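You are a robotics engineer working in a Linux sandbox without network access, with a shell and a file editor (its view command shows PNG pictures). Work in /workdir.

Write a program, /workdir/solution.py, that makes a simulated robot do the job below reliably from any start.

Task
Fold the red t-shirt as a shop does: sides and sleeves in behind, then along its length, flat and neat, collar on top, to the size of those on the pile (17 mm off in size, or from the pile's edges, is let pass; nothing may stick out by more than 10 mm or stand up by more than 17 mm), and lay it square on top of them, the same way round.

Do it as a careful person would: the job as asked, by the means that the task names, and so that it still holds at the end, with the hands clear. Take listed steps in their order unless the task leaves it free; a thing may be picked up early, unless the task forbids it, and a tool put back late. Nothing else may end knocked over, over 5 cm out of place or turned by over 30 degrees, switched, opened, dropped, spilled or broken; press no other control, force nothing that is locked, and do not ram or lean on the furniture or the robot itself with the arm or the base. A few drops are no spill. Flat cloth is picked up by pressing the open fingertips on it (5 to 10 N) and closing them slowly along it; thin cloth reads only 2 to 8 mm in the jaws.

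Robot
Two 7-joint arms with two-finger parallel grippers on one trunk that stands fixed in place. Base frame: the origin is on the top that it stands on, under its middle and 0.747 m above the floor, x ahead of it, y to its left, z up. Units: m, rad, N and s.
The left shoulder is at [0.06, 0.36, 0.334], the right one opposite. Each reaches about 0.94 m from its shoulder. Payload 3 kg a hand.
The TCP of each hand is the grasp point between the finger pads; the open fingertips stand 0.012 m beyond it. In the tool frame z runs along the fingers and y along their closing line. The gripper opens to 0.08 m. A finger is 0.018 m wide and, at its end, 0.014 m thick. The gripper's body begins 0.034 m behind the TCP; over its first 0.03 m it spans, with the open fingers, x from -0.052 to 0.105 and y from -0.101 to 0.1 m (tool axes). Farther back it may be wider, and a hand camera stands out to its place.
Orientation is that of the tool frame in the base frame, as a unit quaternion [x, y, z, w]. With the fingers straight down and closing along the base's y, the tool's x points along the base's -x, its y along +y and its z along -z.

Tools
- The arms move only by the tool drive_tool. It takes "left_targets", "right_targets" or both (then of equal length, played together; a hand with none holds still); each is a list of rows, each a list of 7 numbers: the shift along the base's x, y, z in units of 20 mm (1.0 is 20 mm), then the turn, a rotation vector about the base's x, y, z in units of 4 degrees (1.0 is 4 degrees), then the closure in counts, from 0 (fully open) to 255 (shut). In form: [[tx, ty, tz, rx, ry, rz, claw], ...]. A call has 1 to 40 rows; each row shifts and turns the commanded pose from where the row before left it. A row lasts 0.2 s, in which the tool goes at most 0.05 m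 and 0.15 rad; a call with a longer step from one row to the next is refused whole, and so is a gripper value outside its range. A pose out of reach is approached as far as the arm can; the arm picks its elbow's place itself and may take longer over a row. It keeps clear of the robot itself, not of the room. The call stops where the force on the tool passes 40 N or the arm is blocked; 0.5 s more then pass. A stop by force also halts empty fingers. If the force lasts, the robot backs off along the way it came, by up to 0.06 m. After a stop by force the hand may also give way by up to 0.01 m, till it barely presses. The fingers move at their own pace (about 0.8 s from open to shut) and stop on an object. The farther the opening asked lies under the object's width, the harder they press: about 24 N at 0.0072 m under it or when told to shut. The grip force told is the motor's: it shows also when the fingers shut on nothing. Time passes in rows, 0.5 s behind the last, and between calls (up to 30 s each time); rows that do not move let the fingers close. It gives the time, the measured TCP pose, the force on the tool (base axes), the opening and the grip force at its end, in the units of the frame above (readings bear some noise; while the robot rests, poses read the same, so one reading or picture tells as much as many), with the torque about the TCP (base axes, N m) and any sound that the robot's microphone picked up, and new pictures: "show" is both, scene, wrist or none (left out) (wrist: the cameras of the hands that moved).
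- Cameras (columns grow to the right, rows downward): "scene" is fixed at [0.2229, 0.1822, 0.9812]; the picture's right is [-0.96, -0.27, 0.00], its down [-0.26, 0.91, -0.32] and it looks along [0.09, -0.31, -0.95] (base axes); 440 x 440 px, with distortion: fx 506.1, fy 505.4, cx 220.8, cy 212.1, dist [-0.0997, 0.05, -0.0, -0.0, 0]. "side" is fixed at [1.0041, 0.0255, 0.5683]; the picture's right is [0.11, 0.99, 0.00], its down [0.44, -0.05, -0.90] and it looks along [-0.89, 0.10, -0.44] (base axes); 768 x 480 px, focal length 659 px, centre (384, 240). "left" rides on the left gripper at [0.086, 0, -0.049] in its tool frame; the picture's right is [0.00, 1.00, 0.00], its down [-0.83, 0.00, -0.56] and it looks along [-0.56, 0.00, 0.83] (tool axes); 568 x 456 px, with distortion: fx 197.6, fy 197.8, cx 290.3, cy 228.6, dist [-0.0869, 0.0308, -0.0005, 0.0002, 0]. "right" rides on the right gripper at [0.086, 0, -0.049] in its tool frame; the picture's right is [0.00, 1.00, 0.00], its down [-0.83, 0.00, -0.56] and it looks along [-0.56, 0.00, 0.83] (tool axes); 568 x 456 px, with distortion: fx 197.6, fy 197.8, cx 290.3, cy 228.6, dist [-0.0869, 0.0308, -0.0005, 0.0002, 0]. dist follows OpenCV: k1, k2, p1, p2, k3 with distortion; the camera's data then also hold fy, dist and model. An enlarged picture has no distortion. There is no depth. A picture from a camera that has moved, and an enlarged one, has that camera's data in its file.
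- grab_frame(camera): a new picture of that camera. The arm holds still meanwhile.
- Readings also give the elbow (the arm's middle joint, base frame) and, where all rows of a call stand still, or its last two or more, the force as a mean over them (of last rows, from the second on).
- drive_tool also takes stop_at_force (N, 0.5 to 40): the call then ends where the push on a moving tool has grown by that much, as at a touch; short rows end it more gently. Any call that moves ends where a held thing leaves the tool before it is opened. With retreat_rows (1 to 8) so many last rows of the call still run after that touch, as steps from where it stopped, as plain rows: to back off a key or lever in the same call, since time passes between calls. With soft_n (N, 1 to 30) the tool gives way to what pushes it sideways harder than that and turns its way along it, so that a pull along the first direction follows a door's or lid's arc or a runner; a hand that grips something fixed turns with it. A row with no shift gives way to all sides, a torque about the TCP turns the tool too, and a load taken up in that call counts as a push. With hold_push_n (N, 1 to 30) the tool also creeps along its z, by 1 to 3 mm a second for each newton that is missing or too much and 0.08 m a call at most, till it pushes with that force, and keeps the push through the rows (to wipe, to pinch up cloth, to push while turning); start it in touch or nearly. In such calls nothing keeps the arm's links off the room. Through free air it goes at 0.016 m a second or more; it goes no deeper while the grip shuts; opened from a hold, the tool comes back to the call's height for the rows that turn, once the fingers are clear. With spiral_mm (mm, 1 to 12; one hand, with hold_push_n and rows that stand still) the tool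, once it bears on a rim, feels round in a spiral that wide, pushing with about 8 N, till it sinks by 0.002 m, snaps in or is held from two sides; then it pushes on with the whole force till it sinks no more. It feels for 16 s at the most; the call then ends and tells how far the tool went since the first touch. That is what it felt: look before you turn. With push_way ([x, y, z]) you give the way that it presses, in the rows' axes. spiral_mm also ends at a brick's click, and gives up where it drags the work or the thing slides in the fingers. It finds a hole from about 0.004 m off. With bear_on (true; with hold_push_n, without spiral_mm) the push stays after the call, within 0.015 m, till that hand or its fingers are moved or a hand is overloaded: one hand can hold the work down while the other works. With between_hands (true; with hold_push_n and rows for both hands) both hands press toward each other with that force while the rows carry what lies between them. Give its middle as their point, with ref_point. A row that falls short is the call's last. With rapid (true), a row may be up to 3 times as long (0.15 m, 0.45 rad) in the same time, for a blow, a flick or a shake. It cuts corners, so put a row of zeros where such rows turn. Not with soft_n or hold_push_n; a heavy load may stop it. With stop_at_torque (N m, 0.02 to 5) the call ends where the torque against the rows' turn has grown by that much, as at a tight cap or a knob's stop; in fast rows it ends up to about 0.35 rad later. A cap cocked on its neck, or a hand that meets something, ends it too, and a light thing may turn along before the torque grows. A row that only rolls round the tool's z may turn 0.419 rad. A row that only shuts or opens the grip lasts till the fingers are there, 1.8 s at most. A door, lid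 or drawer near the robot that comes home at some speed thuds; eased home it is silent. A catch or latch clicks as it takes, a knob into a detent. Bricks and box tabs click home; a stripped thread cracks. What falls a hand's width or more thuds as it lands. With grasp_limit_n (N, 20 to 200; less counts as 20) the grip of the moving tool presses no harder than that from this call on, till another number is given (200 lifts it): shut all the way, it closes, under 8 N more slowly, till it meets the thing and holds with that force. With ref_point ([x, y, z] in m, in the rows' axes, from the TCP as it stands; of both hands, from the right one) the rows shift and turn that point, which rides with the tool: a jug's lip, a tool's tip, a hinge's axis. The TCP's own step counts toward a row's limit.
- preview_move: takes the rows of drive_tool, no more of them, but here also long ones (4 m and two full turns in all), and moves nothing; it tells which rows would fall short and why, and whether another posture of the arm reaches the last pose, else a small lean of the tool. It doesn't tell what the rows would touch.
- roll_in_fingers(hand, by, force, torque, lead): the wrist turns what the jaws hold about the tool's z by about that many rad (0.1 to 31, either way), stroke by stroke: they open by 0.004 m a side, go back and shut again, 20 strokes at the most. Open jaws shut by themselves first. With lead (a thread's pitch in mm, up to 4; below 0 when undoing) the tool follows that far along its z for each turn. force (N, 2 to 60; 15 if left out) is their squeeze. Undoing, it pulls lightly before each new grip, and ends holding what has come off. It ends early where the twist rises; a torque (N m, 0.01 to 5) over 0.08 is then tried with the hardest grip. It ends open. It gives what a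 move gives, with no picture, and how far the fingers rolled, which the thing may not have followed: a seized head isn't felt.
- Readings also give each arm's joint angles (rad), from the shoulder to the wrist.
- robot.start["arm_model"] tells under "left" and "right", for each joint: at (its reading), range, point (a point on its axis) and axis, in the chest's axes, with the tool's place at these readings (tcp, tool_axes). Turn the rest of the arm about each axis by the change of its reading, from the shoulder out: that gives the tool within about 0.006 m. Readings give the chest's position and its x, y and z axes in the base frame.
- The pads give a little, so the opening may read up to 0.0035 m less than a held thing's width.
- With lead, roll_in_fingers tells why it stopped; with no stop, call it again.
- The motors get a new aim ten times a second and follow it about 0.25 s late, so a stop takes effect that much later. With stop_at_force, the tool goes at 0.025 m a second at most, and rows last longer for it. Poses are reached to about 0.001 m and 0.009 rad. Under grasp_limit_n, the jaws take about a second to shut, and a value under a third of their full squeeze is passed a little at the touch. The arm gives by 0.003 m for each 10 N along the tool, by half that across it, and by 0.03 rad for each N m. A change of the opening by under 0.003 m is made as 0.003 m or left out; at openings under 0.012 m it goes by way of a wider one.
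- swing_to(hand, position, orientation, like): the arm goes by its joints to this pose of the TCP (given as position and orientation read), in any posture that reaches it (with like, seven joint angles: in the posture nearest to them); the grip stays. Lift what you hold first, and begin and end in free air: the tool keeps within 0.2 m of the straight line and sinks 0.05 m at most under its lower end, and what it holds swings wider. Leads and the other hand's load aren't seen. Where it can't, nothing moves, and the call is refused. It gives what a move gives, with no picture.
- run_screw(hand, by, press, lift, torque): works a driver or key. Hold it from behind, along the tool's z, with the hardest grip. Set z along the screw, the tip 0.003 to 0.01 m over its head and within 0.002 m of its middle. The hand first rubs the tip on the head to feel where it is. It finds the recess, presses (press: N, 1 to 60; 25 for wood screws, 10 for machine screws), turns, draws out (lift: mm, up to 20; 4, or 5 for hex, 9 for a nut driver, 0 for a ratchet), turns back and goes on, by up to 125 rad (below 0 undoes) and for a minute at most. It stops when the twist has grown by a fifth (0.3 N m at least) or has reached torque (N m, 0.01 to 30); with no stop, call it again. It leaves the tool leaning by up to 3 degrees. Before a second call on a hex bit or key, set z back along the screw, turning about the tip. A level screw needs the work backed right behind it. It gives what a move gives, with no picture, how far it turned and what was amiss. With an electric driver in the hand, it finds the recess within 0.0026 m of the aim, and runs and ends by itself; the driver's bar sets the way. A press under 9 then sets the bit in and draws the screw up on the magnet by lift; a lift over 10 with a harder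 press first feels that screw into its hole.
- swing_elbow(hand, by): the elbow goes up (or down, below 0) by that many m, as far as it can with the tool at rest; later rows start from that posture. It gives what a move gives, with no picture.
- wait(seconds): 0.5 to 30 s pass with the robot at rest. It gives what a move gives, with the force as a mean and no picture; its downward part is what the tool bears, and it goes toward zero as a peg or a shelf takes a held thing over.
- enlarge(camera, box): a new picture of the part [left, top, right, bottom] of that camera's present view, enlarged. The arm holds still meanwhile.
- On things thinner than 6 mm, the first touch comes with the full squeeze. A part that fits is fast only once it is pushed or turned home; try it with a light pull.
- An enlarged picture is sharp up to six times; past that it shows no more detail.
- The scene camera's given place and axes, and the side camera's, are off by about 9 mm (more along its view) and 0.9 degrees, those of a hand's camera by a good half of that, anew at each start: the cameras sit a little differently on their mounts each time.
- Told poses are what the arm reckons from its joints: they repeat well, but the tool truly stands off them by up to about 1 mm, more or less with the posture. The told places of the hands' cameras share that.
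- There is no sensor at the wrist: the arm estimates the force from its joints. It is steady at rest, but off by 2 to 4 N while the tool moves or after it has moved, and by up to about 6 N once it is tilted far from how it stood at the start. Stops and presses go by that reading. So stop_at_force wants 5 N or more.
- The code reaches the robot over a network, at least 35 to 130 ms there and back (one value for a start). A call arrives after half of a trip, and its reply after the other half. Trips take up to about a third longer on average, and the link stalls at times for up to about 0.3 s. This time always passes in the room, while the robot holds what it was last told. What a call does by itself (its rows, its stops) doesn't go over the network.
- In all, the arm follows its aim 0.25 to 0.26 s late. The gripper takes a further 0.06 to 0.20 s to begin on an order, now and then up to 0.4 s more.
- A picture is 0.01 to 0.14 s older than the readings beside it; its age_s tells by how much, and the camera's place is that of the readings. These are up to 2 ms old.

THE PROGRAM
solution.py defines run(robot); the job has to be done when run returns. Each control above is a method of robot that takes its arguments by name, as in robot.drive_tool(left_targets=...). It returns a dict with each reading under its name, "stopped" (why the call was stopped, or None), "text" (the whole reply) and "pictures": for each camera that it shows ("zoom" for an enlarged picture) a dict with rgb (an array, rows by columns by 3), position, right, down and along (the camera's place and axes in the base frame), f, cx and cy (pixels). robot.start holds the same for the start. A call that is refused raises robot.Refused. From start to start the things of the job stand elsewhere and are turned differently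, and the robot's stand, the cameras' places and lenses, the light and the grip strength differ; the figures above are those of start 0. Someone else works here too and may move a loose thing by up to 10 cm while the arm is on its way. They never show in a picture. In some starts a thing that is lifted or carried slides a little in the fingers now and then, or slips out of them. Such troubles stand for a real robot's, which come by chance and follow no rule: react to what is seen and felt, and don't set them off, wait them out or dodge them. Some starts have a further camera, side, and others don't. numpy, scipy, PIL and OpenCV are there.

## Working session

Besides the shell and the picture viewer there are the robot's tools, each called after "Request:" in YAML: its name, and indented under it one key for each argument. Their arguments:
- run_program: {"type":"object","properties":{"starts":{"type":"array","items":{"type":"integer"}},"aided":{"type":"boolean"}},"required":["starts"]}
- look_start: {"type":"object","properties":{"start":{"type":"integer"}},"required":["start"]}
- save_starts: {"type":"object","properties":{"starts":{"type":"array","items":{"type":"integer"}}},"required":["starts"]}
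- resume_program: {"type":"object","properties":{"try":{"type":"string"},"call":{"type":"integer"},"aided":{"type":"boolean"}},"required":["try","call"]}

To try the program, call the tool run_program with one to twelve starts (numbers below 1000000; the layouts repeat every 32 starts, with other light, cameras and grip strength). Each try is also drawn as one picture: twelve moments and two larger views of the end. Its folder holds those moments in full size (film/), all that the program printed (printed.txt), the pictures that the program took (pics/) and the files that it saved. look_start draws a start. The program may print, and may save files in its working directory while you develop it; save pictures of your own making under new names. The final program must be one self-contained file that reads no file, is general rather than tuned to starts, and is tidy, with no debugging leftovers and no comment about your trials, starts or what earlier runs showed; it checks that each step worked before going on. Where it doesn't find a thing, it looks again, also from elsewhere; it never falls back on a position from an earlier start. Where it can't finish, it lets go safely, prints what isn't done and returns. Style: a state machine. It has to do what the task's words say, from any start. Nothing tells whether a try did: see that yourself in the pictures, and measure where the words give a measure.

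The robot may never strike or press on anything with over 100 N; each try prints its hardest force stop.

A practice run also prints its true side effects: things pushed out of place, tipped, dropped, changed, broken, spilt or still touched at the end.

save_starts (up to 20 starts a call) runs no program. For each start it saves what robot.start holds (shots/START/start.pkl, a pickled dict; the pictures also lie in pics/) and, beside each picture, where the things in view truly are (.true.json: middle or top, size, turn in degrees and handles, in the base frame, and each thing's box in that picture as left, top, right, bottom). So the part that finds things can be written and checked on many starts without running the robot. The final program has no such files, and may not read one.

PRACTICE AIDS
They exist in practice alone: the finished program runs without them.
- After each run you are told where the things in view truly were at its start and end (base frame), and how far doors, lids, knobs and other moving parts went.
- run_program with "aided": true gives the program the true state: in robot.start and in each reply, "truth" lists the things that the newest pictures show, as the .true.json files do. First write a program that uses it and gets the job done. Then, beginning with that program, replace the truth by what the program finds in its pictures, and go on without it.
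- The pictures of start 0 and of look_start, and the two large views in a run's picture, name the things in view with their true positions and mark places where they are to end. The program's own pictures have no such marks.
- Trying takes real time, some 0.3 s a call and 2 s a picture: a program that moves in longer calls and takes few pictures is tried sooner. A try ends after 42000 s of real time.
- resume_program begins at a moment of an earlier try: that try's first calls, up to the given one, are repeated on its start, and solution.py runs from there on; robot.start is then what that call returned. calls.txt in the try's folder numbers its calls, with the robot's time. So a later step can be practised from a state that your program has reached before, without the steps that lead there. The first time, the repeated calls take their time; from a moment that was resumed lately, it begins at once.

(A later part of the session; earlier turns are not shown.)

```bash
cd /workdir/dev; cat m00_head.py m10_motion.py
```

```text
import itertools
import math

import cv2
import numpy as np
from scipy import ndimage, optimize
from scipy.spatial.transform import Rotation

HANDS = ("left", "right")
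OTHER = {"left": "right", "right": "left"}
SIDE = {"left": 1.0, "right": -1.0}
UP = np.array([0.0, 0.0, 1.0])
SHUT = 255


class Trouble(Exception):
    """A step did not work out; the message says what is amiss."""


class NoWay(Trouble):
    """A planned move is out of reach or not clear."""


class Lost(Trouble):
    """The t-shirt is not where the hands look for it."""


def unit(v):
    v = np.asarray(v, float)
    return v / max(np.linalg.norm(v), 1e-9)


def norm(v):
    return float(np.linalg.norm(v))


def perp(v):
    return np.array([-v[1], v[0]])


def heading(v):
    return math.degrees(math.atan2(v[1], v[0]))


def direction(degrees):
    return np.array([math.cos(math.radians(degrees)), math.sin(math.radians(degrees))])


def wrap(degrees):
    return (degrees + 180.0) % 360.0 - 180.0


def at(xy, z):
    return np.array([xy[0], xy[1], z], float)


def claw_for(opening):
    return int(round(SHUT * (1.0 - opening / 0.08)))



# ----------------------------------------------------------------------------------------------
# Arms: kinematics, clearance and motion
#
# A pose is six numbers: the place of the fingertips, then yaw, pitch and roll in degrees. With all
# angles zero the fingers point down and close along y, and the camera is on the side of the robot.
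# Pitch tips the wrist away from the camera, roll tips it along the closing line.
# ----------------------------------------------------------------------------------------------

FINGER_END = 0.012
FINGERS_DOWN = np.diag([-1.0, 1.0, -1.0])
# Balls round the wrist, gripper, camera and fingers, in the tool frame: x, y, z, radius.
HAND_BALLS = np.array([
    [0, 0, -0.235, 0.055], [0, 0, -0.185, 0.055], [0, 0, -0.13, 0.062],
    [0, 0.07, -0.068, 0.038], [0, -0.07, -0.068, 0.038], [0, 0.025, -0.068, 0.038],
    [0, -0.025, -0.068, 0.038], [-0.032, 0, -0.066, 0.026], [0.05, 0, -0.08, 0.025],
    [0.086, 0, -0.058, 0.025], [0, 0.03, -0.015, 0.024], [0, -0.03, -0.015, 0.024]])
# The lowest corners of the gripper's body and camera, in the tool frame.
HAND_CORNERS = np.array([[x, side * y, -0.034] for side in (1, -1)
                         for x, y in ((-0.052, 0.02), (-0.025, 0.1), (0.025, 0.1), (0.105, 0.025))])
LINK_RADII = np.array([0.085, 0.075, 0.07, 0.07, 0.07, 0.068, 0.068, 0.068, 0.065] + [0.052] * 6)
BALL_RADII = np.concatenate([LINK_RADII, HAND_BALLS[:, 3]])
BALL_LINKS = [0, 0, 0, 0, 1, 1, 2, 2, 3] + [4] * 6 + [6] * len(HAND_BALLS)
COLUMN, MOVING, HAND = slice(0, 4), slice(4, None), slice(len(LINK_RADII), None)
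# The camera mast on the robot's stand, as balls: x, y, z, radius.
MAST_BALLS = np.array([[0, 0, 0.03, 0.06], [0.03, 0, 0.09, 0.04]]
                      + [[-0.02 - 0.1 * z, 0, z, 0.04] for z in np.arange(0.12, 0.95, 0.07)])


def rotation(poses):
    """Orientation matrices of poses."""
    angles = np.asarray(poses)[..., 3:] * [1, 1, -1]
    matrices = Rotation.from_euler("ZYX", angles.reshape(-1, 3), degrees=True).as_matrix() @ FINGERS_DOWN
    return matrices.reshape(angles.shape[:-1] + (3, 3))


def ball_gap(a, radii_a, b, radii_b):
    """Least gap between two sets of balls; leading axes are kept."""
    square = (a * a).sum(-1)[..., :, None] + (b * b).sum(-1)[..., None, :] - 2 * a @ np.swapaxes(b, -1, -2)
    return (np.sqrt(np.maximum(square, 0)) - radii_a[:, None] - radii_b).min(axis=(-1, -2))


class Arm:
    """Kinematics of one arm, from the model that the robot tells. Works on many postures at once."""

    def __init__(self, model, chest):
        self.zero = np.array(model["at"])
        self.limits = np.array(model["range"])
        self.limits[[3, 5], 0] = 0.75, 0.05  # a stretched elbow or wrist counts as a joint's end
        points, axes = np.array(model["point"]) + chest, np.array([unit(a) for a in model["axis"]])
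        self.foot, self.sense = points[0, :2], np.sign(axes[0, 2])
        self.joints = np.stack([np.c_[points, np.ones(7)], np.c_[axes, np.zeros(7)]], -1)
        self.twists = np.zeros((7, 4, 4))
        self.twists[:, :3, :3] = np.cross(np.eye(3), axes[:, None])
        self.twists[:, :3, 3] = np.cross(points, axes)
        self.squares = self.twists @ self.twists
        self.tool = np.eye(4)
        self.tool[:3, :3] = Rotation.from_matrix(np.array(model["tool_axes"]).T).as_matrix()
        self.tool[:3, 3] = np.array(model["tcp"]) + chest
        shoulder, elbow, wrist = points[1], points[3], points[4]
        fore = axes[4] * np.sign(axes[4] @ (wrist - elbow))
        balls = [at(shoulder, 0.08), at(shoulder, 0.2), shoulder + 0.055 * axes[1], shoulder - 0.055 * axes[1],
                 (shoulder + points[2]) / 2, 0.8 * points[2] + 0.2 * shoulder,
                 elbow + 0.045 * axes[3], elbow - 0.045 * axes[3], wrist - 0.27 * fore]
        balls += [wrist - back * fore + side * wide * axes[5]
                  for back, wide in ((0.17, 0.05), (0.085, 0.065), (0.0, 0.065)) for side in (1, -1)]
        balls += list(self.tool[:3, 3] + HAND_BALLS[:, :3] @ self.tool[:3, :3].T)
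        self.ball_points = np.c_[balls, np.ones(len(balls))][..., None]

    def frames(self, q):
        turned = (q - self.zero)[..., None, None]
        frames = np.eye(4) + np.sin(turned) * self.twists + (1 - np.cos(turned)) * self.squares
        for i in range(1, 7):
            frames[..., i, :, :] = frames[..., i - 1, :, :] @ frames[..., i, :, :]
        return frames

    def balls(self, q):
        return (self.frames(q)[..., BALL_LINKS, :3, :] @ self.ball_points)[..., 0]

    def slack(self, q):
        """How far each joint is from its nearer end."""
        return np.minimum(q - self.limits[:, 0], self.limits[:, 1] - q)

    def follow(self, q, paths, rounds):
        """Joint angles along paths of poses, reached by the least joint motion as the robot does it."""
        rots = rotation(paths)
        places = paths[..., :3] - FINGER_END * rots[..., 2]
        q = np.tile(q, (len(paths), 1))
        joints, misses = np.empty(paths.shape[:2] + (7,)), np.empty(paths.shape[:2])
        for step in range(paths.shape[1]):
            for _ in range(rounds):
                frames = self.frames(q)
                tool = frames[:, 6] @ self.tool
                spin = rots[:, step] @ np.swapaxes(tool[:, :3, :3], 1, 2)
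                error = np.concatenate([places[:, step] - tool[:, :3, 3],
                                        (spin[:, [2, 0, 1], [1, 2, 0]] - spin[:, [1, 2, 0], [2, 0, 1]]) / 2], 1)
                lines = frames[:, :, :3] @ self.joints
                lever, axes = tool[:, None, :3, 3] - lines[..., 0], lines[..., 1]
                jacobian = np.concatenate([axes[..., [1, 2, 0]] * lever[..., [2, 0, 1]]
                                           - axes[..., [2, 0, 1]] * lever[..., [1, 2, 0]], axes], 2)
                pull = np.linalg.solve(np.swapaxes(jacobian, 1, 2) @ jacobian + 1e-4 * np.eye(6), error[..., None])
                q = q + np.clip((jacobian @ pull)[..., 0], -0.6, 0.6)
            joints[:, step], misses[:, step] = q, np.linalg.norm(error, axis=1)
        return joints, misses

    def posture(self, pose, swivel=0.0):
        """Easy joint angles for a pose, with the elbow swung aside by about so many rad."""
        bearing = heading(pose[:2] - self.foot)
        roll = self.limits[6].mean() + math.radians(
            wrap(self.sense * (bearing - pose[3]) - math.degrees(self.limits[6].mean())))
        seed = np.array([self.sense * math.radians(bearing) - 0.9 * swivel, 0.3, swivel, 2.2, 0.0, 1.0, roll])
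        return self.follow(seed, pose[None, None], 12)[0][0, 0]


class Way:
    """A waypoint of one hand.

    Without a place the hand stays where it is. Without a yaw it keeps the one it has, plus spin.
    give tells by how many degrees yaw, pitch and roll may depart from these wishes at little cost;
    with give=None the whole orientation stays as it was, but for spin.
    """

    def __init__(self, tip=None, yaw=None, pitch=0.0, roll=0.0, give=None, spin=0.0, claw=None, rows=1, speed=0.24):
        self.tip, self.yaw, self.pitch, self.roll, self.give = tip, yaw, pitch, roll, give
        self.spin, self.claw, self.rows, self.speed = spin, claw, rows, speed


EXACT, FREE, LEVEL = (0, 0, 0), (60, 40, 30), (25, 30, 0)
# First guesses of the search for orientations: shares of the give in yaw, pitch and roll of both hands.
SCATTER = np.random.default_rng(0).normal(0.0, 0.5, (48, 6))


class Stance:
    """What a hand is told, and the joint angles that go with it."""

    def __init__(self, pose, claw, q):
        self.pose, self.claw, self.q = pose, claw, q


class Plan:
    """The chosen one of several moves: its number, cost and waypoints, and the stances at the first of them."""

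    def __init__(self, index, cost, ways, first):
        self.index, self.cost, self.ways, self.first = index, cost, ways, first


class Body:
    """Moves the hands along waypoints, choosing their orientations so that the arms reach and keep clear."""

    def __init__(self, robot):
        self.robot = robot
        chest = np.array(robot.start["chest position"])
        self.arms = {h: Arm(robot.start["arm_model"][h], chest) for h in HANDS}
        self.walls = [(np.array([-1.0, 0.0]), 0.2)]
        self.table = 0.0
        self.pile = None
        self.last = robot.start
        self.now = {h: Stance(np.zeros(6), 0 if self.opening(h) > 0.02 else SHUT, None) for h in HANDS}
        self.take_reading(robot.start, HANDS)

    def opening(self, hand):
        return self.last[hand + "_opening"]

    def tip(self, hand):
        """The measured place of the fingertips."""
        along = Rotation.from_quat(self.last[hand + "_orientation"]).apply(UP)
        return np.array(self.last[hand + "_position"]) + FINGER_END * along

    def take_reading(self, reply, reset=()):
        self.last = reply
        for hand, old in self.now.items():
            pose = old.pose
            if hand in reset:
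                matrix = Rotation.from_quat(reply[hand + "_orientation"]).as_matrix() @ FINGERS_DOWN
                yaw, pitch, roll = Rotation.from_matrix(matrix).as_euler("ZYX", degrees=True)
                pose = np.r_[self.tip(hand), pose[3] + wrap(yaw - pose[3]), pitch, -roll]
            self.now[hand] = Stance(pose, old.claw, np.array(reply[hand + "_joint angles"]))

    def room(self, balls):
        """The gaps from an arm's balls to the walls, to the mast and from its hand to its own column."""
        moving, radii = balls[..., MOVING, :], BALL_RADII[MOVING]
        gaps = [(far - moving[..., :2] @ normal - radii).min(-1) for normal, far in self.walls]
        gaps.append(ball_gap(moving, radii, MAST_BALLS[:, :3], MAST_BALLS[:, 3]))
        gaps.append(ball_gap(balls[..., HAND, :], BALL_RADII[HAND], balls[..., COLUMN, :], BALL_RADII[COLUMN]))
        return np.stack(gaps, -1)

    def margins(self, paths, start, rounds):
        """Follows paths on the model. Gives the joint angles and, for each step, what is left to each limit."""
        joints, balls, left = {}, {}, {}
        for hand, arm in self.arms.items():
            if hand not in paths:
                balls[hand] = arm.balls(start[hand].q)
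                continue
            q, misses = arm.follow(start[hand].q, paths[hand], rounds)
            joints[hand], balls[hand] = q, arm.balls(q)
            corners = paths[hand][..., None, :3] + (HAND_CORNERS - FINGER_END * UP) @ np.swapaxes(
                rotation(paths[hand]), -1, -2)
            floor = corners[..., 2] - np.minimum(self.table, paths[hand][..., 2:3])
            if self.pile is not None:
                floor = np.minimum(floor, self.pile.distance(corners))
            left.update({(hand, "reach"): arm.slack(q), (hand, "aim"): -misses[..., None],
                         (hand, "room"): self.room(balls[hand]), (hand, "floor"): floor})
        left["other", "room"] = ball_gap(balls["left"], BALL_RADII, balls["right"], BALL_RADII)[..., None]
        return joints, left

    def keys(self, hand, pose, ways):
        """The wished poses from this one on, and for each open choice how it changes them."""
        poses, choices = [pose], []
        for i, way in enumerate(ways, 1):
            pose = pose.copy()
            pose[:3] = pose[:3] if way.tip is None else way.tip
            pose[3] = (pose[3] if way.yaw is None else way.yaw) + way.spin
            if way.give is not None:
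                outward = pose[:2] - self.arms[hand].foot
                lean = np.interp(norm(outward), [0.15, 0.22, 0.32, 0.45, 0.7, 0.8, 0.9], [40, 28, 14, 0, 0, -15, -45])
                easy = lean * direction(heading(outward) - pose[3]) * (np.array(way.give[1:]) >= 20)
                pose[4:] = easy + [way.pitch, way.roll]
                for column, give in enumerate(way.give, 3):
                    if give:
                        effect = np.zeros((len(ways) + 1, 6))
                        for j in range(i, len(ways) + 1):
                            later = ways[j - 1]
                            if j > i and (later.yaw is not None if column == 3 else later.give is not None):
                                break
                            effect[j, column] = give
                        choices.append((column - 3, effect))
            poses.append(pose)
        return np.array(poses), choices

    @staticmethod
    def blend(counts):
        """The matrix that spreads key poses evenly over so many steps each."""
        marks = np.concatenate([i + np.arange(1, n + 1) / n for i, n in enumerate(counts)])
        return np.maximum(0, 1 - np.abs(marks[:, None] - np.arange(len(counts) + 1)))

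    @staticmethod
    def evened(ways):
        length = max(len(w) for w in ways.values())
        return {h: list(w) + [Way()] * (length - len(w)) for h, w in ways.items()}

    def arrange(self, ways, start=None, rounds=7):
        """Settles the open orientations. Gives the cost and waypoints with nothing left open."""
        start, ways = start or self.now, self.evened(ways)
        keys, effects = {}, []
        for hand in ways:
            keys[hand], choices = self.keys(hand, start[hand].pose, ways[hand])
            effects += [(hand, *choice) for choice in choices]
        count = len(effects)
        basis = {h: np.array([e * (owner == h) for owner, _, e in effects]).reshape(count, *keys[h].shape) for h in ways}
        steps = np.max([np.maximum(np.linalg.norm(np.diff(k[:, :3], axis=0), axis=1) / 0.07,
                                   np.abs(np.diff(k[:, 3:], axis=0)).max(axis=1) / 25) for k in keys.values()], axis=0)
        opened = np.any([[bool(w.give and any(w.give)) for w in ways[h]] for h in ways], axis=0)
        blend = self.blend(np.maximum(np.ceil(steps), 1 + opened).astype(int))
        wanted = {"reach": (0.18, 0.06), "aim": (-0.02, 0.01), "room": (0.035, 0.012), "floor": (0.014, 0.005)}

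        def strains(x):
            paths = {h: blend @ (keys[h] + np.tensordot(x, basis[h], 1)) for h in ways}
            joints, left = self.margins(paths, start, 2)
            parts = [np.maximum(0, wanted[kind][0] - value) / wanted[kind][1] for (_, kind), value in left.items()]
            for hand, q in joints.items():
                parts += [np.diff(q, axis=1) / 1.2, q[:, -1:, 2] / 1.5]
            return np.concatenate([x] + [p.reshape(len(x), -1) for p in parts], axis=1)

        x = np.zeros(count)
        cost = float((strains(x[None]) ** 2).sum())
        if cost > 12 and count:
            groups = [3 * HANDS.index(hand) + column for hand, column, _ in effects]
            trials = np.vstack([x, SCATTER[:, groups]])
            costs = (strains(trials) ** 2).sum(axis=1)
            x, cost = trials[costs.argmin()], float(costs.min())
        for _ in range(rounds if count and cost > 1 else 0):
            probe = strains(x + np.vstack([np.zeros(count), 0.02 * np.eye(count)]))
            slope = (probe[1:] - probe[0]) / 0.02
            trials = np.array([x - np.linalg.solve(slope @ slope.T + damping * np.eye(count), slope @ probe[0])
                               for damping in (0.0, 1.0, 4.0, 16.0, 64.0, 256.0, 2000.0, 20000.0)])
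            costs = (strains(trials) ** 2).sum(axis=1)
            gain = cost - costs.min()
            if gain > 0:
                x, cost = trials[costs.argmin()], float(costs.min())
            if gain < 0.05 + 0.01 * cost:
                break
        settled = {}
        for hand in ways:
            poses = (keys[hand] + np.tensordot(x, basis[hand], 1))[1:]
            settled[hand] = [Way(p[:3], *p[3:], EXACT, claw=w.claw, rows=w.rows, speed=w.speed)
                             for p, w in zip(poses, ways[hand])]
        return cost, settled

    def rows(self, ways, start=None, strict=False):
        """One stance for each row of the move, checked on the model. Raises NoWay.

        Unless strict, a limit that is passed already at the start may stay so.
        """
        start, ways = start or self.now, self.evened(ways)
        keys = {h: self.keys(h, start[h].pose, w)[0] for h, w in ways.items()}
        counts = np.max([[max(way.rows, norm(step[:3]) / (0.2 * way.speed), norm(step[3:]) / 8.0) - 1e-6
                          for way, step in zip(ways[h], np.diff(keys[h], axis=0))] for h in ways], axis=0)
        counts = np.ceil(counts).astype(int)
        paths = {h: np.vstack([k[:1], self.blend(counts) @ k])[None] for h, k in keys.items()}
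        joints, left = self.margins(paths, start, 3)
        least = {"reach": (0.03, 0.01), "aim": (-0.006, 0.0), "room": (0.008, 0.002), "floor": (0.002, 0.002)}
        for (hand, kind), value in left.items():
            bound, play = least[kind]
            short = (value[0] < (bound if strict else np.minimum(bound, value[0, 0] - play))).any(axis=1)
            if short.any():
                place = paths.get(hand, next(iter(paths.values())))[0, short.argmax(), :3]
                raise NoWay(f"not enough {kind} for the {hand} arm near {np.round(place, 2)}")
        stances = {}
        for hand in ways:
            claw, claws = start[hand].claw, []
            for way, n in zip(ways[hand], counts):
                claw = claw if way.claw is None else way.claw
                claws += [claw] * n
            stances[hand] = [Stance(*s) for s in zip(paths[hand][0, 1:], claws, joints[hand][0, 1:])]
        return stances

    def foresee(self, ways, start=None):
        """The stances of both hands after these waypoints. Raises NoWay."""
        start = start or self.now
        stances = self.rows(ways, start)
        return {h: stances[h][-1] if h in stances else start[h] for h in HANDS}

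    def plan(self, options, enough=10.0):
        """The easiest of several moves that begin with the hands empty, from any posture. Raises NoWay."""
        best, why = None, NoWay("there is no move to choose from")
        for swivel in (0.0, 0.5, -0.5):
            for index, ways in enumerate(options):
                start = dict(self.now)
                for hand, (first, *_) in ways.items():
                    pose = self.keys(hand, start[hand].pose, [first])[0][1]
                    start[hand] = Stance(pose, start[hand].claw, self.arms[hand].posture(pose, swivel))
                cost, settled = self.arrange(ways, start)
                if best is None or cost < best.cost:
                    try:
                        start = self.foresee({h: w[:1] for h, w in settled.items()}, start)
                        self.rows(settled, start, strict=True)
                    except NoWay as refusal:
                        why = refusal
                        continue
                    best = Plan(index, cost, settled, {h: start[h] for h in ways})
                    if cost < enough:
                        return best
            if best is not None and best.cost < 3 * enough:
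                break
        if best is None:
            raise why
        return best

    def swing_room(self, hand, q, others):
        """The least clearance while one arm swings by its joints to these angles."""
        arm, other = self.arms[hand], OTHER[hand]
        balls = arm.balls(np.linspace(self.now[hand].q, q, 14)[1:])
        gaps = [self.room(balls).min(), (balls[:, HAND, 2] - BALL_RADII[HAND]).min() - self.table - 0.05,
                ball_gap(balls, BALL_RADII, self.arms[other].balls(others[other].q), BALL_RADII).min()]
        return min(gaps)

    def begin(self, plan):
        """Takes the hands to a plan's first waypoints: straight where that leaves the arms at ease, else by swings."""
        for hand, stance in plan.first.items():
            self.now[hand].pose[3] += 360 * round((stance.pose[3] - self.now[hand].pose[3]) / 360)
        try:
            self.rows(plan.ways)
            if self.arrange(plan.ways)[0] < 1.3 * plan.cost + 8:
                return self.move({h: w[:1] for h, w in plan.ways.items()})
        except NoWay:
            pass

        def least_room(order):
            stances = dict(self.now)
            gaps = []
            for hand in order:
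                gaps.append(self.swing_room(hand, plan.first[hand].q, stances))
                stances[hand] = plan.first[hand]
            return min(gaps)

        order = max(itertools.permutations(plan.first), key=least_room)
        if least_room(order) < 0.003:
            raise NoWay("the arms have no room to swing")
        for hand in order:
            pose, matrix = plan.first[hand].pose, rotation(plan.first[hand].pose)
            try:
                reply = self.robot.swing_to(hand=hand, position=(pose[:3] - FINGER_END * matrix[:, 2]).tolist(),
                                            orientation=Rotation.from_matrix(matrix).as_quat().tolist(),
                                            like=plan.first[hand].q.tolist())
            except self.robot.Refused as refusal:
                raise NoWay(f"the {hand} arm can't swing there") from refusal
            self.now[hand].pose = pose.copy()
            self.take_reading(reply, (hand,))
            if reply["stopped"]:
                return reply["stopped"]
        return None

    def move(self, ways, **options):
        """Drives the hands along the waypoints. Gives the reason where the move was stopped, else None."""
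        if any(w.give and any(w.give) for hand in ways for w in ways[hand]):
            ways = self.arrange(ways)[1]
        stances = self.rows(ways)
        length = len(next(iter(stances.values())))
        for first in range(0, length, 40):
            call = {k: v for k, v in options.items() if k != "show" or first + 40 >= length}
            for hand in ways:
                part = [self.now[hand]] + stances[hand][first:first + 40]
                poses = np.array([s.pose for s in part])
                rots = rotation(poses)
                shifts = np.diff(poses[:, :3] - FINGER_END * rots[..., 2], axis=0)
                spins = Rotation.from_matrix(rots[1:] @ np.swapaxes(rots[:-1], 1, 2)).as_rotvec()
                if np.linalg.norm(shifts, axis=1).max() > 0.0499 or np.linalg.norm(spins, axis=1).max() > 0.149:
                    call["rapid"] = True
                call[hand + "_targets"] = [[*map(float, shift / 0.02), *map(float, np.degrees(spin) / 4), int(s.claw)]
                                           for shift, spin, s in zip(shifts, spins, part[1:])]
                self.now[hand] = part[-1]
            reply = self.robot.drive_tool(**call)
            unsure = reply["stopped"] or "hold_push_n" in options or "out of reach" in reply["text"]
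            self.take_reading(reply, tuple(ways) if unsure else ())
            if reply["stopped"]:
                return reply["stopped"]
        return None

    def wait(self, seconds):
        self.take_reading(self.robot.wait(seconds=seconds))
```

```bash
cd /workdir/dev; cat m20_camera.py m30_sight.py
```

```text
# ----------------------------------------------------------------------------------------------
# Pictures
# ----------------------------------------------------------------------------------------------

class Picture:
    """A picture with the data of its camera."""

    def __init__(self, data):
        self.rgb = np.ascontiguousarray(data["rgb"], np.uint8)
        self.position = np.array(data["position"], float)
        self.axes = np.array([data["right"], data["down"], data["along"]], float)
        self.focal = np.array([data["f"], data.get("fy", data["f"])], float)
        self.centre = np.array([data["cx"], data["cy"]], float)
        self.dist = np.array(data.get("dist", np.zeros(5)), float)
        self.size = np.array(self.rgb.shape[1::-1])

    def project(self, points):
        local = (np.asarray(points, float) - self.position) @ self.axes.T
        depth = np.maximum(local[..., 2], 1e-3)
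        x, y = local[..., 0] / depth, local[..., 1] / depth
        k1, k2, p1, p2, k3 = self.dist
        r2 = x * x + y * y
        gain = 1 + r2 * (k1 + r2 * (k2 + r2 * k3))
        bent = np.stack([x * gain + 2 * p1 * x * y + p2 * (r2 + 2 * x * x),
                         y * gain + p1 * (r2 + 2 * y * y) + 2 * p2 * x * y], -1)
        return np.where(((local[..., 2] > 0.01) & (r2 < 6))[..., None], bent * self.focal + self.centre, -1e4)

    def unhidden(self, points):
        """Which of these points a hand's camera sees clear of its own fingers."""
        local = (points - self.position) @ self.axes.T
        return local[..., 1] < 0.26 * local[..., 2]

    def on_plane(self, points, height):
        """Where the lines of sight through these points meet the level plane at that height."""
        rays = np.asarray(points, float) - self.position
        return self.position[:2] + rays[..., :2] * ((height - self.position[2]) / rays[..., 2:3])


class Grid:
    """Square cells on a level plane; rows run along the base's x and columns along its y."""

    def __init__(self, low, high, cell):
        self.low, self.cell = np.array(low, float), cell
        self.shape = tuple(int(round(n)) for n in (np.array(high) - self.low) / cell)
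        self.xy = self.low + np.moveaxis(np.indices(self.shape), 0, -1) * cell

    def index(self, xy):
        return (np.asarray(xy, float) - self.low) / self.cell

    def sample(self, layer, xy, outside=0.0):
        where = self.index(xy)
        return ndimage.map_coordinates(layer, [where[..., 0], where[..., 1]], order=1, cval=outside)

    def disc(self, radius):
        n = 2 * max(1, int(round(radius / self.cell))) + 1
        return cv2.getStructuringElement(cv2.MORPH_ELLIPSE, (n, n))

    def flatten(self, picture, height):
        """The picture as it lies on the plane, and which cells it covers."""
        pixels = picture.project(np.dstack([self.xy, np.full(self.shape, height)])).astype(np.float32)
        seen = ((pixels >= 1) & (pixels < picture.size - 2)).all(axis=2)
        return cv2.remap(picture.rgb, pixels[..., 0], pixels[..., 1], cv2.INTER_LINEAR), seen



def tones(rgb, ground):
    """The colours in units of the table top's, which is the bright part of the given cells."""
    values = rgb[ground].astype(np.float32)
    white = np.median(values[values[:, 1] >= np.percentile(values[:, 1], 80)], axis=0)
    return np.moveaxis((cv2.GaussianBlur(rgb.astype(np.float32), (0, 0), 0.7) + 3) / (white + 3), 2, 0)


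def is_red(red, green, blue):
    return (red > 1.32 * green) & (red > 1.28 * blue) & (green < 1.9 * blue)


def is_blue(red, green, blue):
    return (blue > 1.35 * red) & (blue > 1.16 * green)


def largest_patch(mask):
    """The largest connected part of a mask, with its holes filled."""
    mask = cv2.morphologyEx(mask.astype(np.uint8), cv2.MORPH_OPEN, np.ones((3, 3), np.uint8))
    contours = cv2.findContours(mask, cv2.RETR_EXTERNAL, cv2.CHAIN_APPROX_SIMPLE)[0]
    patch = np.zeros_like(mask)
    if contours:
        cv2.drawContours(patch, [max(contours, key=cv2.contourArea)], 0, 1, -1)
    return patch > 0


# ----------------------------------------------------------------------------------------------
# Shapes
#
# A place on a shirt is two numbers: how far up from the hem, and how far to the left of the middle.
# ----------------------------------------------------------------------------------------------

BODY, LENGTH = 0.156, 0.436
SLEEVE_TIP = np.array([0.33, 0.248])
HALF_SHIRT = np.array([[0, BODY], [0.253, BODY], [0.25, 0.199], SLEEVE_TIP, [0.384, 0.16], [0.421, 0.07],
                       [LENGTH, 0.054], [0.425, 0.03]])
PACKET = np.array([0.229, 0.189])


def pattern(right=-1.0, left=1.0, bottom=0.0):
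    """Points evenly spread round a t-shirt that is cut off at these lines."""
    corners = np.vstack([HALF_SHIRT, HALF_SHIRT[::-1] * [1, -1]])
    for column, bound, sign in ((1, right, 1), (1, left, -1), (0, bottom, 1)):
        kept = []
        for a, b in zip(corners, np.roll(corners, -1, axis=0)):
            in_a, in_b = sign * (a[column] - bound), sign * (b[column] - bound)
            kept += [a] if in_a >= 0 else []
            kept += [a + (b - a) * in_a / (in_a - in_b)] if in_a * in_b < 0 else []
        corners = np.array(kept)
    corners = np.vstack([corners, corners[:1]])
    run = np.r_[0, np.cumsum(np.linalg.norm(np.diff(corners, axis=0), axis=1))]
    marks = np.arange(0, run[-1], 0.006)
    return np.c_[np.interp(marks, run, corners[:, 0]), np.interp(marks, run, corners[:, 1])]


class Frame:
    """A shirt's own axes on the table: the origin, the heading from hem to collar, and the scales."""

    def __init__(self, origin, angle, scale=(1.0, 1.0)):
        self.origin, self.angle, self.scale = np.array(origin, float), float(angle), np.array(scale, float)
        self.axes = np.array([direction(angle), direction(angle + 90)])

    def place(self, own):
        return self.origin + (np.asarray(own, float) * self.scale) @ self.axes

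    def own(self, xy):
        return (np.asarray(xy, float)[..., :2] - self.origin) @ self.axes.T / self.scale


class Outline:
    """A patch of one colour on a level plane, as far as all the pictures agree on it."""

    def __init__(self, pictures, colour, height, table, grid):
        self.grid, self.height = grid, height
        on_table = table.inset(grid.xy) > 0.002
        votes, views = np.zeros(grid.shape, int), np.zeros(grid.shape, int)
        for picture in pictures:
            rgb, seen = grid.flatten(picture, height)
            seen &= on_table & picture.unhidden(np.dstack([grid.xy, np.full(grid.shape, height)]))
            if seen.any():
                votes += seen & colour(*tones(rgb, seen))
                views += seen
        self.seen = views > 0
        self.mask = largest_patch(self.seen & (votes == views))
        self.area = self.mask.sum() * grid.cell ** 2
        self.printed = (self.mask & (votes == 0)).sum() * grid.cell ** 2
        self.points = grid.xy[self.mask]
        self.middle = self.points.mean(axis=0) if self.area else None
        inside, outside, in_view = (cv2.distanceTransform(m.astype(np.uint8), cv2.DIST_L2, 5)
                                    for m in (self.mask | ~self.seen, ~self.mask, self.seen))
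        self.depths = grid.cell * np.where(self.mask, inside - 0.5, 0.5 - outside)
        self.in_view = grid.cell * in_view

    def depth(self, xy):
        """How far inside the patch these places are."""
        return self.grid.sample(self.depths, xy, -0.1)

    def shows(self, xy):
        return self.grid.sample(self.in_view, xy) > 0.006

    def agreement(self, xy, within=0.007):
        """For each of these places, how well it lies on the outline, from 0 to 1; unseen ones count a half."""
        return np.where(self.shows(xy), np.exp(-(self.depth(xy) / within) ** 2), 0.5)

    def refine(self, frame, points):
        """The frame near this one in which the points lie best on the outline."""
        middle = points.mean(axis=0)

        def framed(x):
            trial = Frame((0, 0), frame.angle + 300 * x[2], frame.scale * (1 + 5 * x[3:]))
            return Frame(frame.place(middle) + x[:2] - trial.place(middle), trial.angle, trial.scale)

        def gaps(x):
            trial = framed(x)
            xy = trial.place(points)
            return np.r_[self.depth(xy) * self.shows(xy), np.repeat(0.015 * (trial.scale - 1), 8)]

        x = np.zeros(5)
        for softness in (0.01, 0.003):
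            x = optimize.least_squares(gaps, x, loss="cauchy", f_scale=softness, x_scale=0.01, max_nfev=15).x
        return framed(x)

    def fit(self, points, angles=range(0, 360, 4)):
        """The frame in which a pattern lies best on the outline, going by its lower edge."""
        angles, cells, bottom = np.array(angles, float), self.points[::5], points[:, 0].min()
        low = points[points[:, 0] < bottom + 0.1, 1]
        frames = []
        for angle in angles:
            own = Frame((0, 0), angle).own(cells)
            edge = np.percentile(own[:, 0], 2) - 0.006
            across = np.percentile(own[own[:, 0] < edge + 0.1, 1], [2, 98]).mean()
            frames.append(Frame(Frame((0, 0), angle).place([edge - bottom, across - (low.min() + low.max()) / 2]), angle))
        scores = np.array([self.agreement(f.place(points), 0.014).mean() for f in frames])
        best = []
        while len(best) < 4 and scores.max() > 0:
            best.append(self.refine(frames[scores.argmax()], points))
            scores[np.abs(wrap(angles - angles[scores.argmax()])) < 25] = 0
        return max(best, key=lambda f: self.agreement(f.place(points), 0.005).mean() - np.abs(f.scale - 1).sum())

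    def tip(self, place, inset):
        """A place to pinch the corner near this place, and the heading in which that corner points."""
        near = self.points[np.linalg.norm(self.points - place, axis=1) < 0.04]
        outward = unit(place - near.mean(axis=0))
        return place - inset * outward, heading(outward)

    def farthest(self, place):
        return self.points[np.linalg.norm(self.points - place, axis=1).argmax()]


# ----------------------------------------------------------------------------------------------
# The table and the pile
# ----------------------------------------------------------------------------------------------

# The plates under the arms: the middle of the left one, and half their size.
PLATE, PLATE_HALF = np.array([0.03, 0.36]), np.array([0.13, 0.10])


def box_distance(offsets, half):
    beyond = np.abs(offsets) - half
    return np.linalg.norm(np.maximum(beyond, 0), axis=-1) + np.minimum(beyond.max(axis=-1), 0)


class Table:
    """The top that the robot stands on: its height and its front edge."""

    def __init__(self, pictures):
        self.height = -0.005
        angle, self.far = self.front_edge(pictures)
        self.normal = direction(angle)

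    def front_edge(self, pictures):
        """Heading and distance of the nearest long straight edge ahead."""
        grid = Grid((-0.1, -0.75), (0.9, 0.75), 0.004)
        angles, fars, along = np.arange(-45, 45.1), np.arange(0.24, 0.86, 0.004), np.arange(-0.42, 0.421, 0.012)
        slopes = []
        for picture in pictures:
            rgb, seen = grid.flatten(picture, self.height)
            tone = cv2.GaussianBlur(np.log(rgb.astype(np.float32) + 12), (0, 0), 1.0)
            slopes.append((*np.gradient(tone, axis=(0, 1)), cv2.erode(seen.astype(np.uint8), grid.disc(0.012))))
        score = np.zeros((len(angles), len(fars)))
        for i, angle in enumerate(angles):
            normal = direction(angle)
            cells = grid.index(fars[:, None, None] * normal + along[:, None] * perp(normal))
            cells = tuple(np.moveaxis(np.clip(np.round(cells).astype(int), 0, np.array(grid.shape) - 1), 2, 0))
            edges = [(np.linalg.norm(dx[cells] * normal[0] + dy[cells] * normal[1], axis=-1)
                      - 2 * np.linalg.norm(dy[cells] * normal[0] - dx[cells] * normal[1], axis=-1)) * seen[cells]
                     for dx, dy, seen in slopes]
            score[i] = np.clip(np.max(edges, axis=0) / 0.06, 0, 1).mean(axis=1)
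        profile = score.max(axis=0)
        first = int(np.argmax(profile > 0.7 * profile.max()))
        peak = first + int(np.argmax(profile[first:first + 8]))
        return angles[np.argmax(score[:, peak])], fars[peak]

    def inset(self, xy):
        return self.far - np.asarray(xy)[..., :2] @ self.normal


class Pile:
    """The folded shirts: the height of their top, and its frame with the origin in the middle of the fold."""

    def __init__(self, pictures, table):
        wide = Grid((-0.1, -0.85), (0.8, 0.85), 0.005)
        found = max((Outline([p], is_blue, table.height + 0.05, table, wide) for p in pictures), key=lambda o: o.area)
        if found.area < 0.02:
            raise Trouble("the pile is not in sight")
        grid = Grid(found.middle - 0.22, found.middle + 0.22, 0.002)
        self.top = table.height + 0.063
        outline = Outline(pictures, is_blue, self.top - 0.008, table, grid)
        points = pattern(-PACKET[1] / 2, PACKET[1] / 2, LENGTH - PACKET[0]) - [LENGTH - PACKET[0], 0]
        frame = outline.fit(points)
        self.match = outline.agreement(frame.place(points)).mean()
        self.frame, self.size = Frame(frame.origin, frame.angle), PACKET * frame.scale
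        self.middle = self.frame.place([self.size[0] / 2, 0])

    def beside(self, xy):
        return box_distance(self.frame.own(xy) - [self.size[0] / 2, 0], self.size / 2 + 0.008)

    def distance(self, points):
        return np.maximum(self.beside(points), points[..., 2] - self.top)
```

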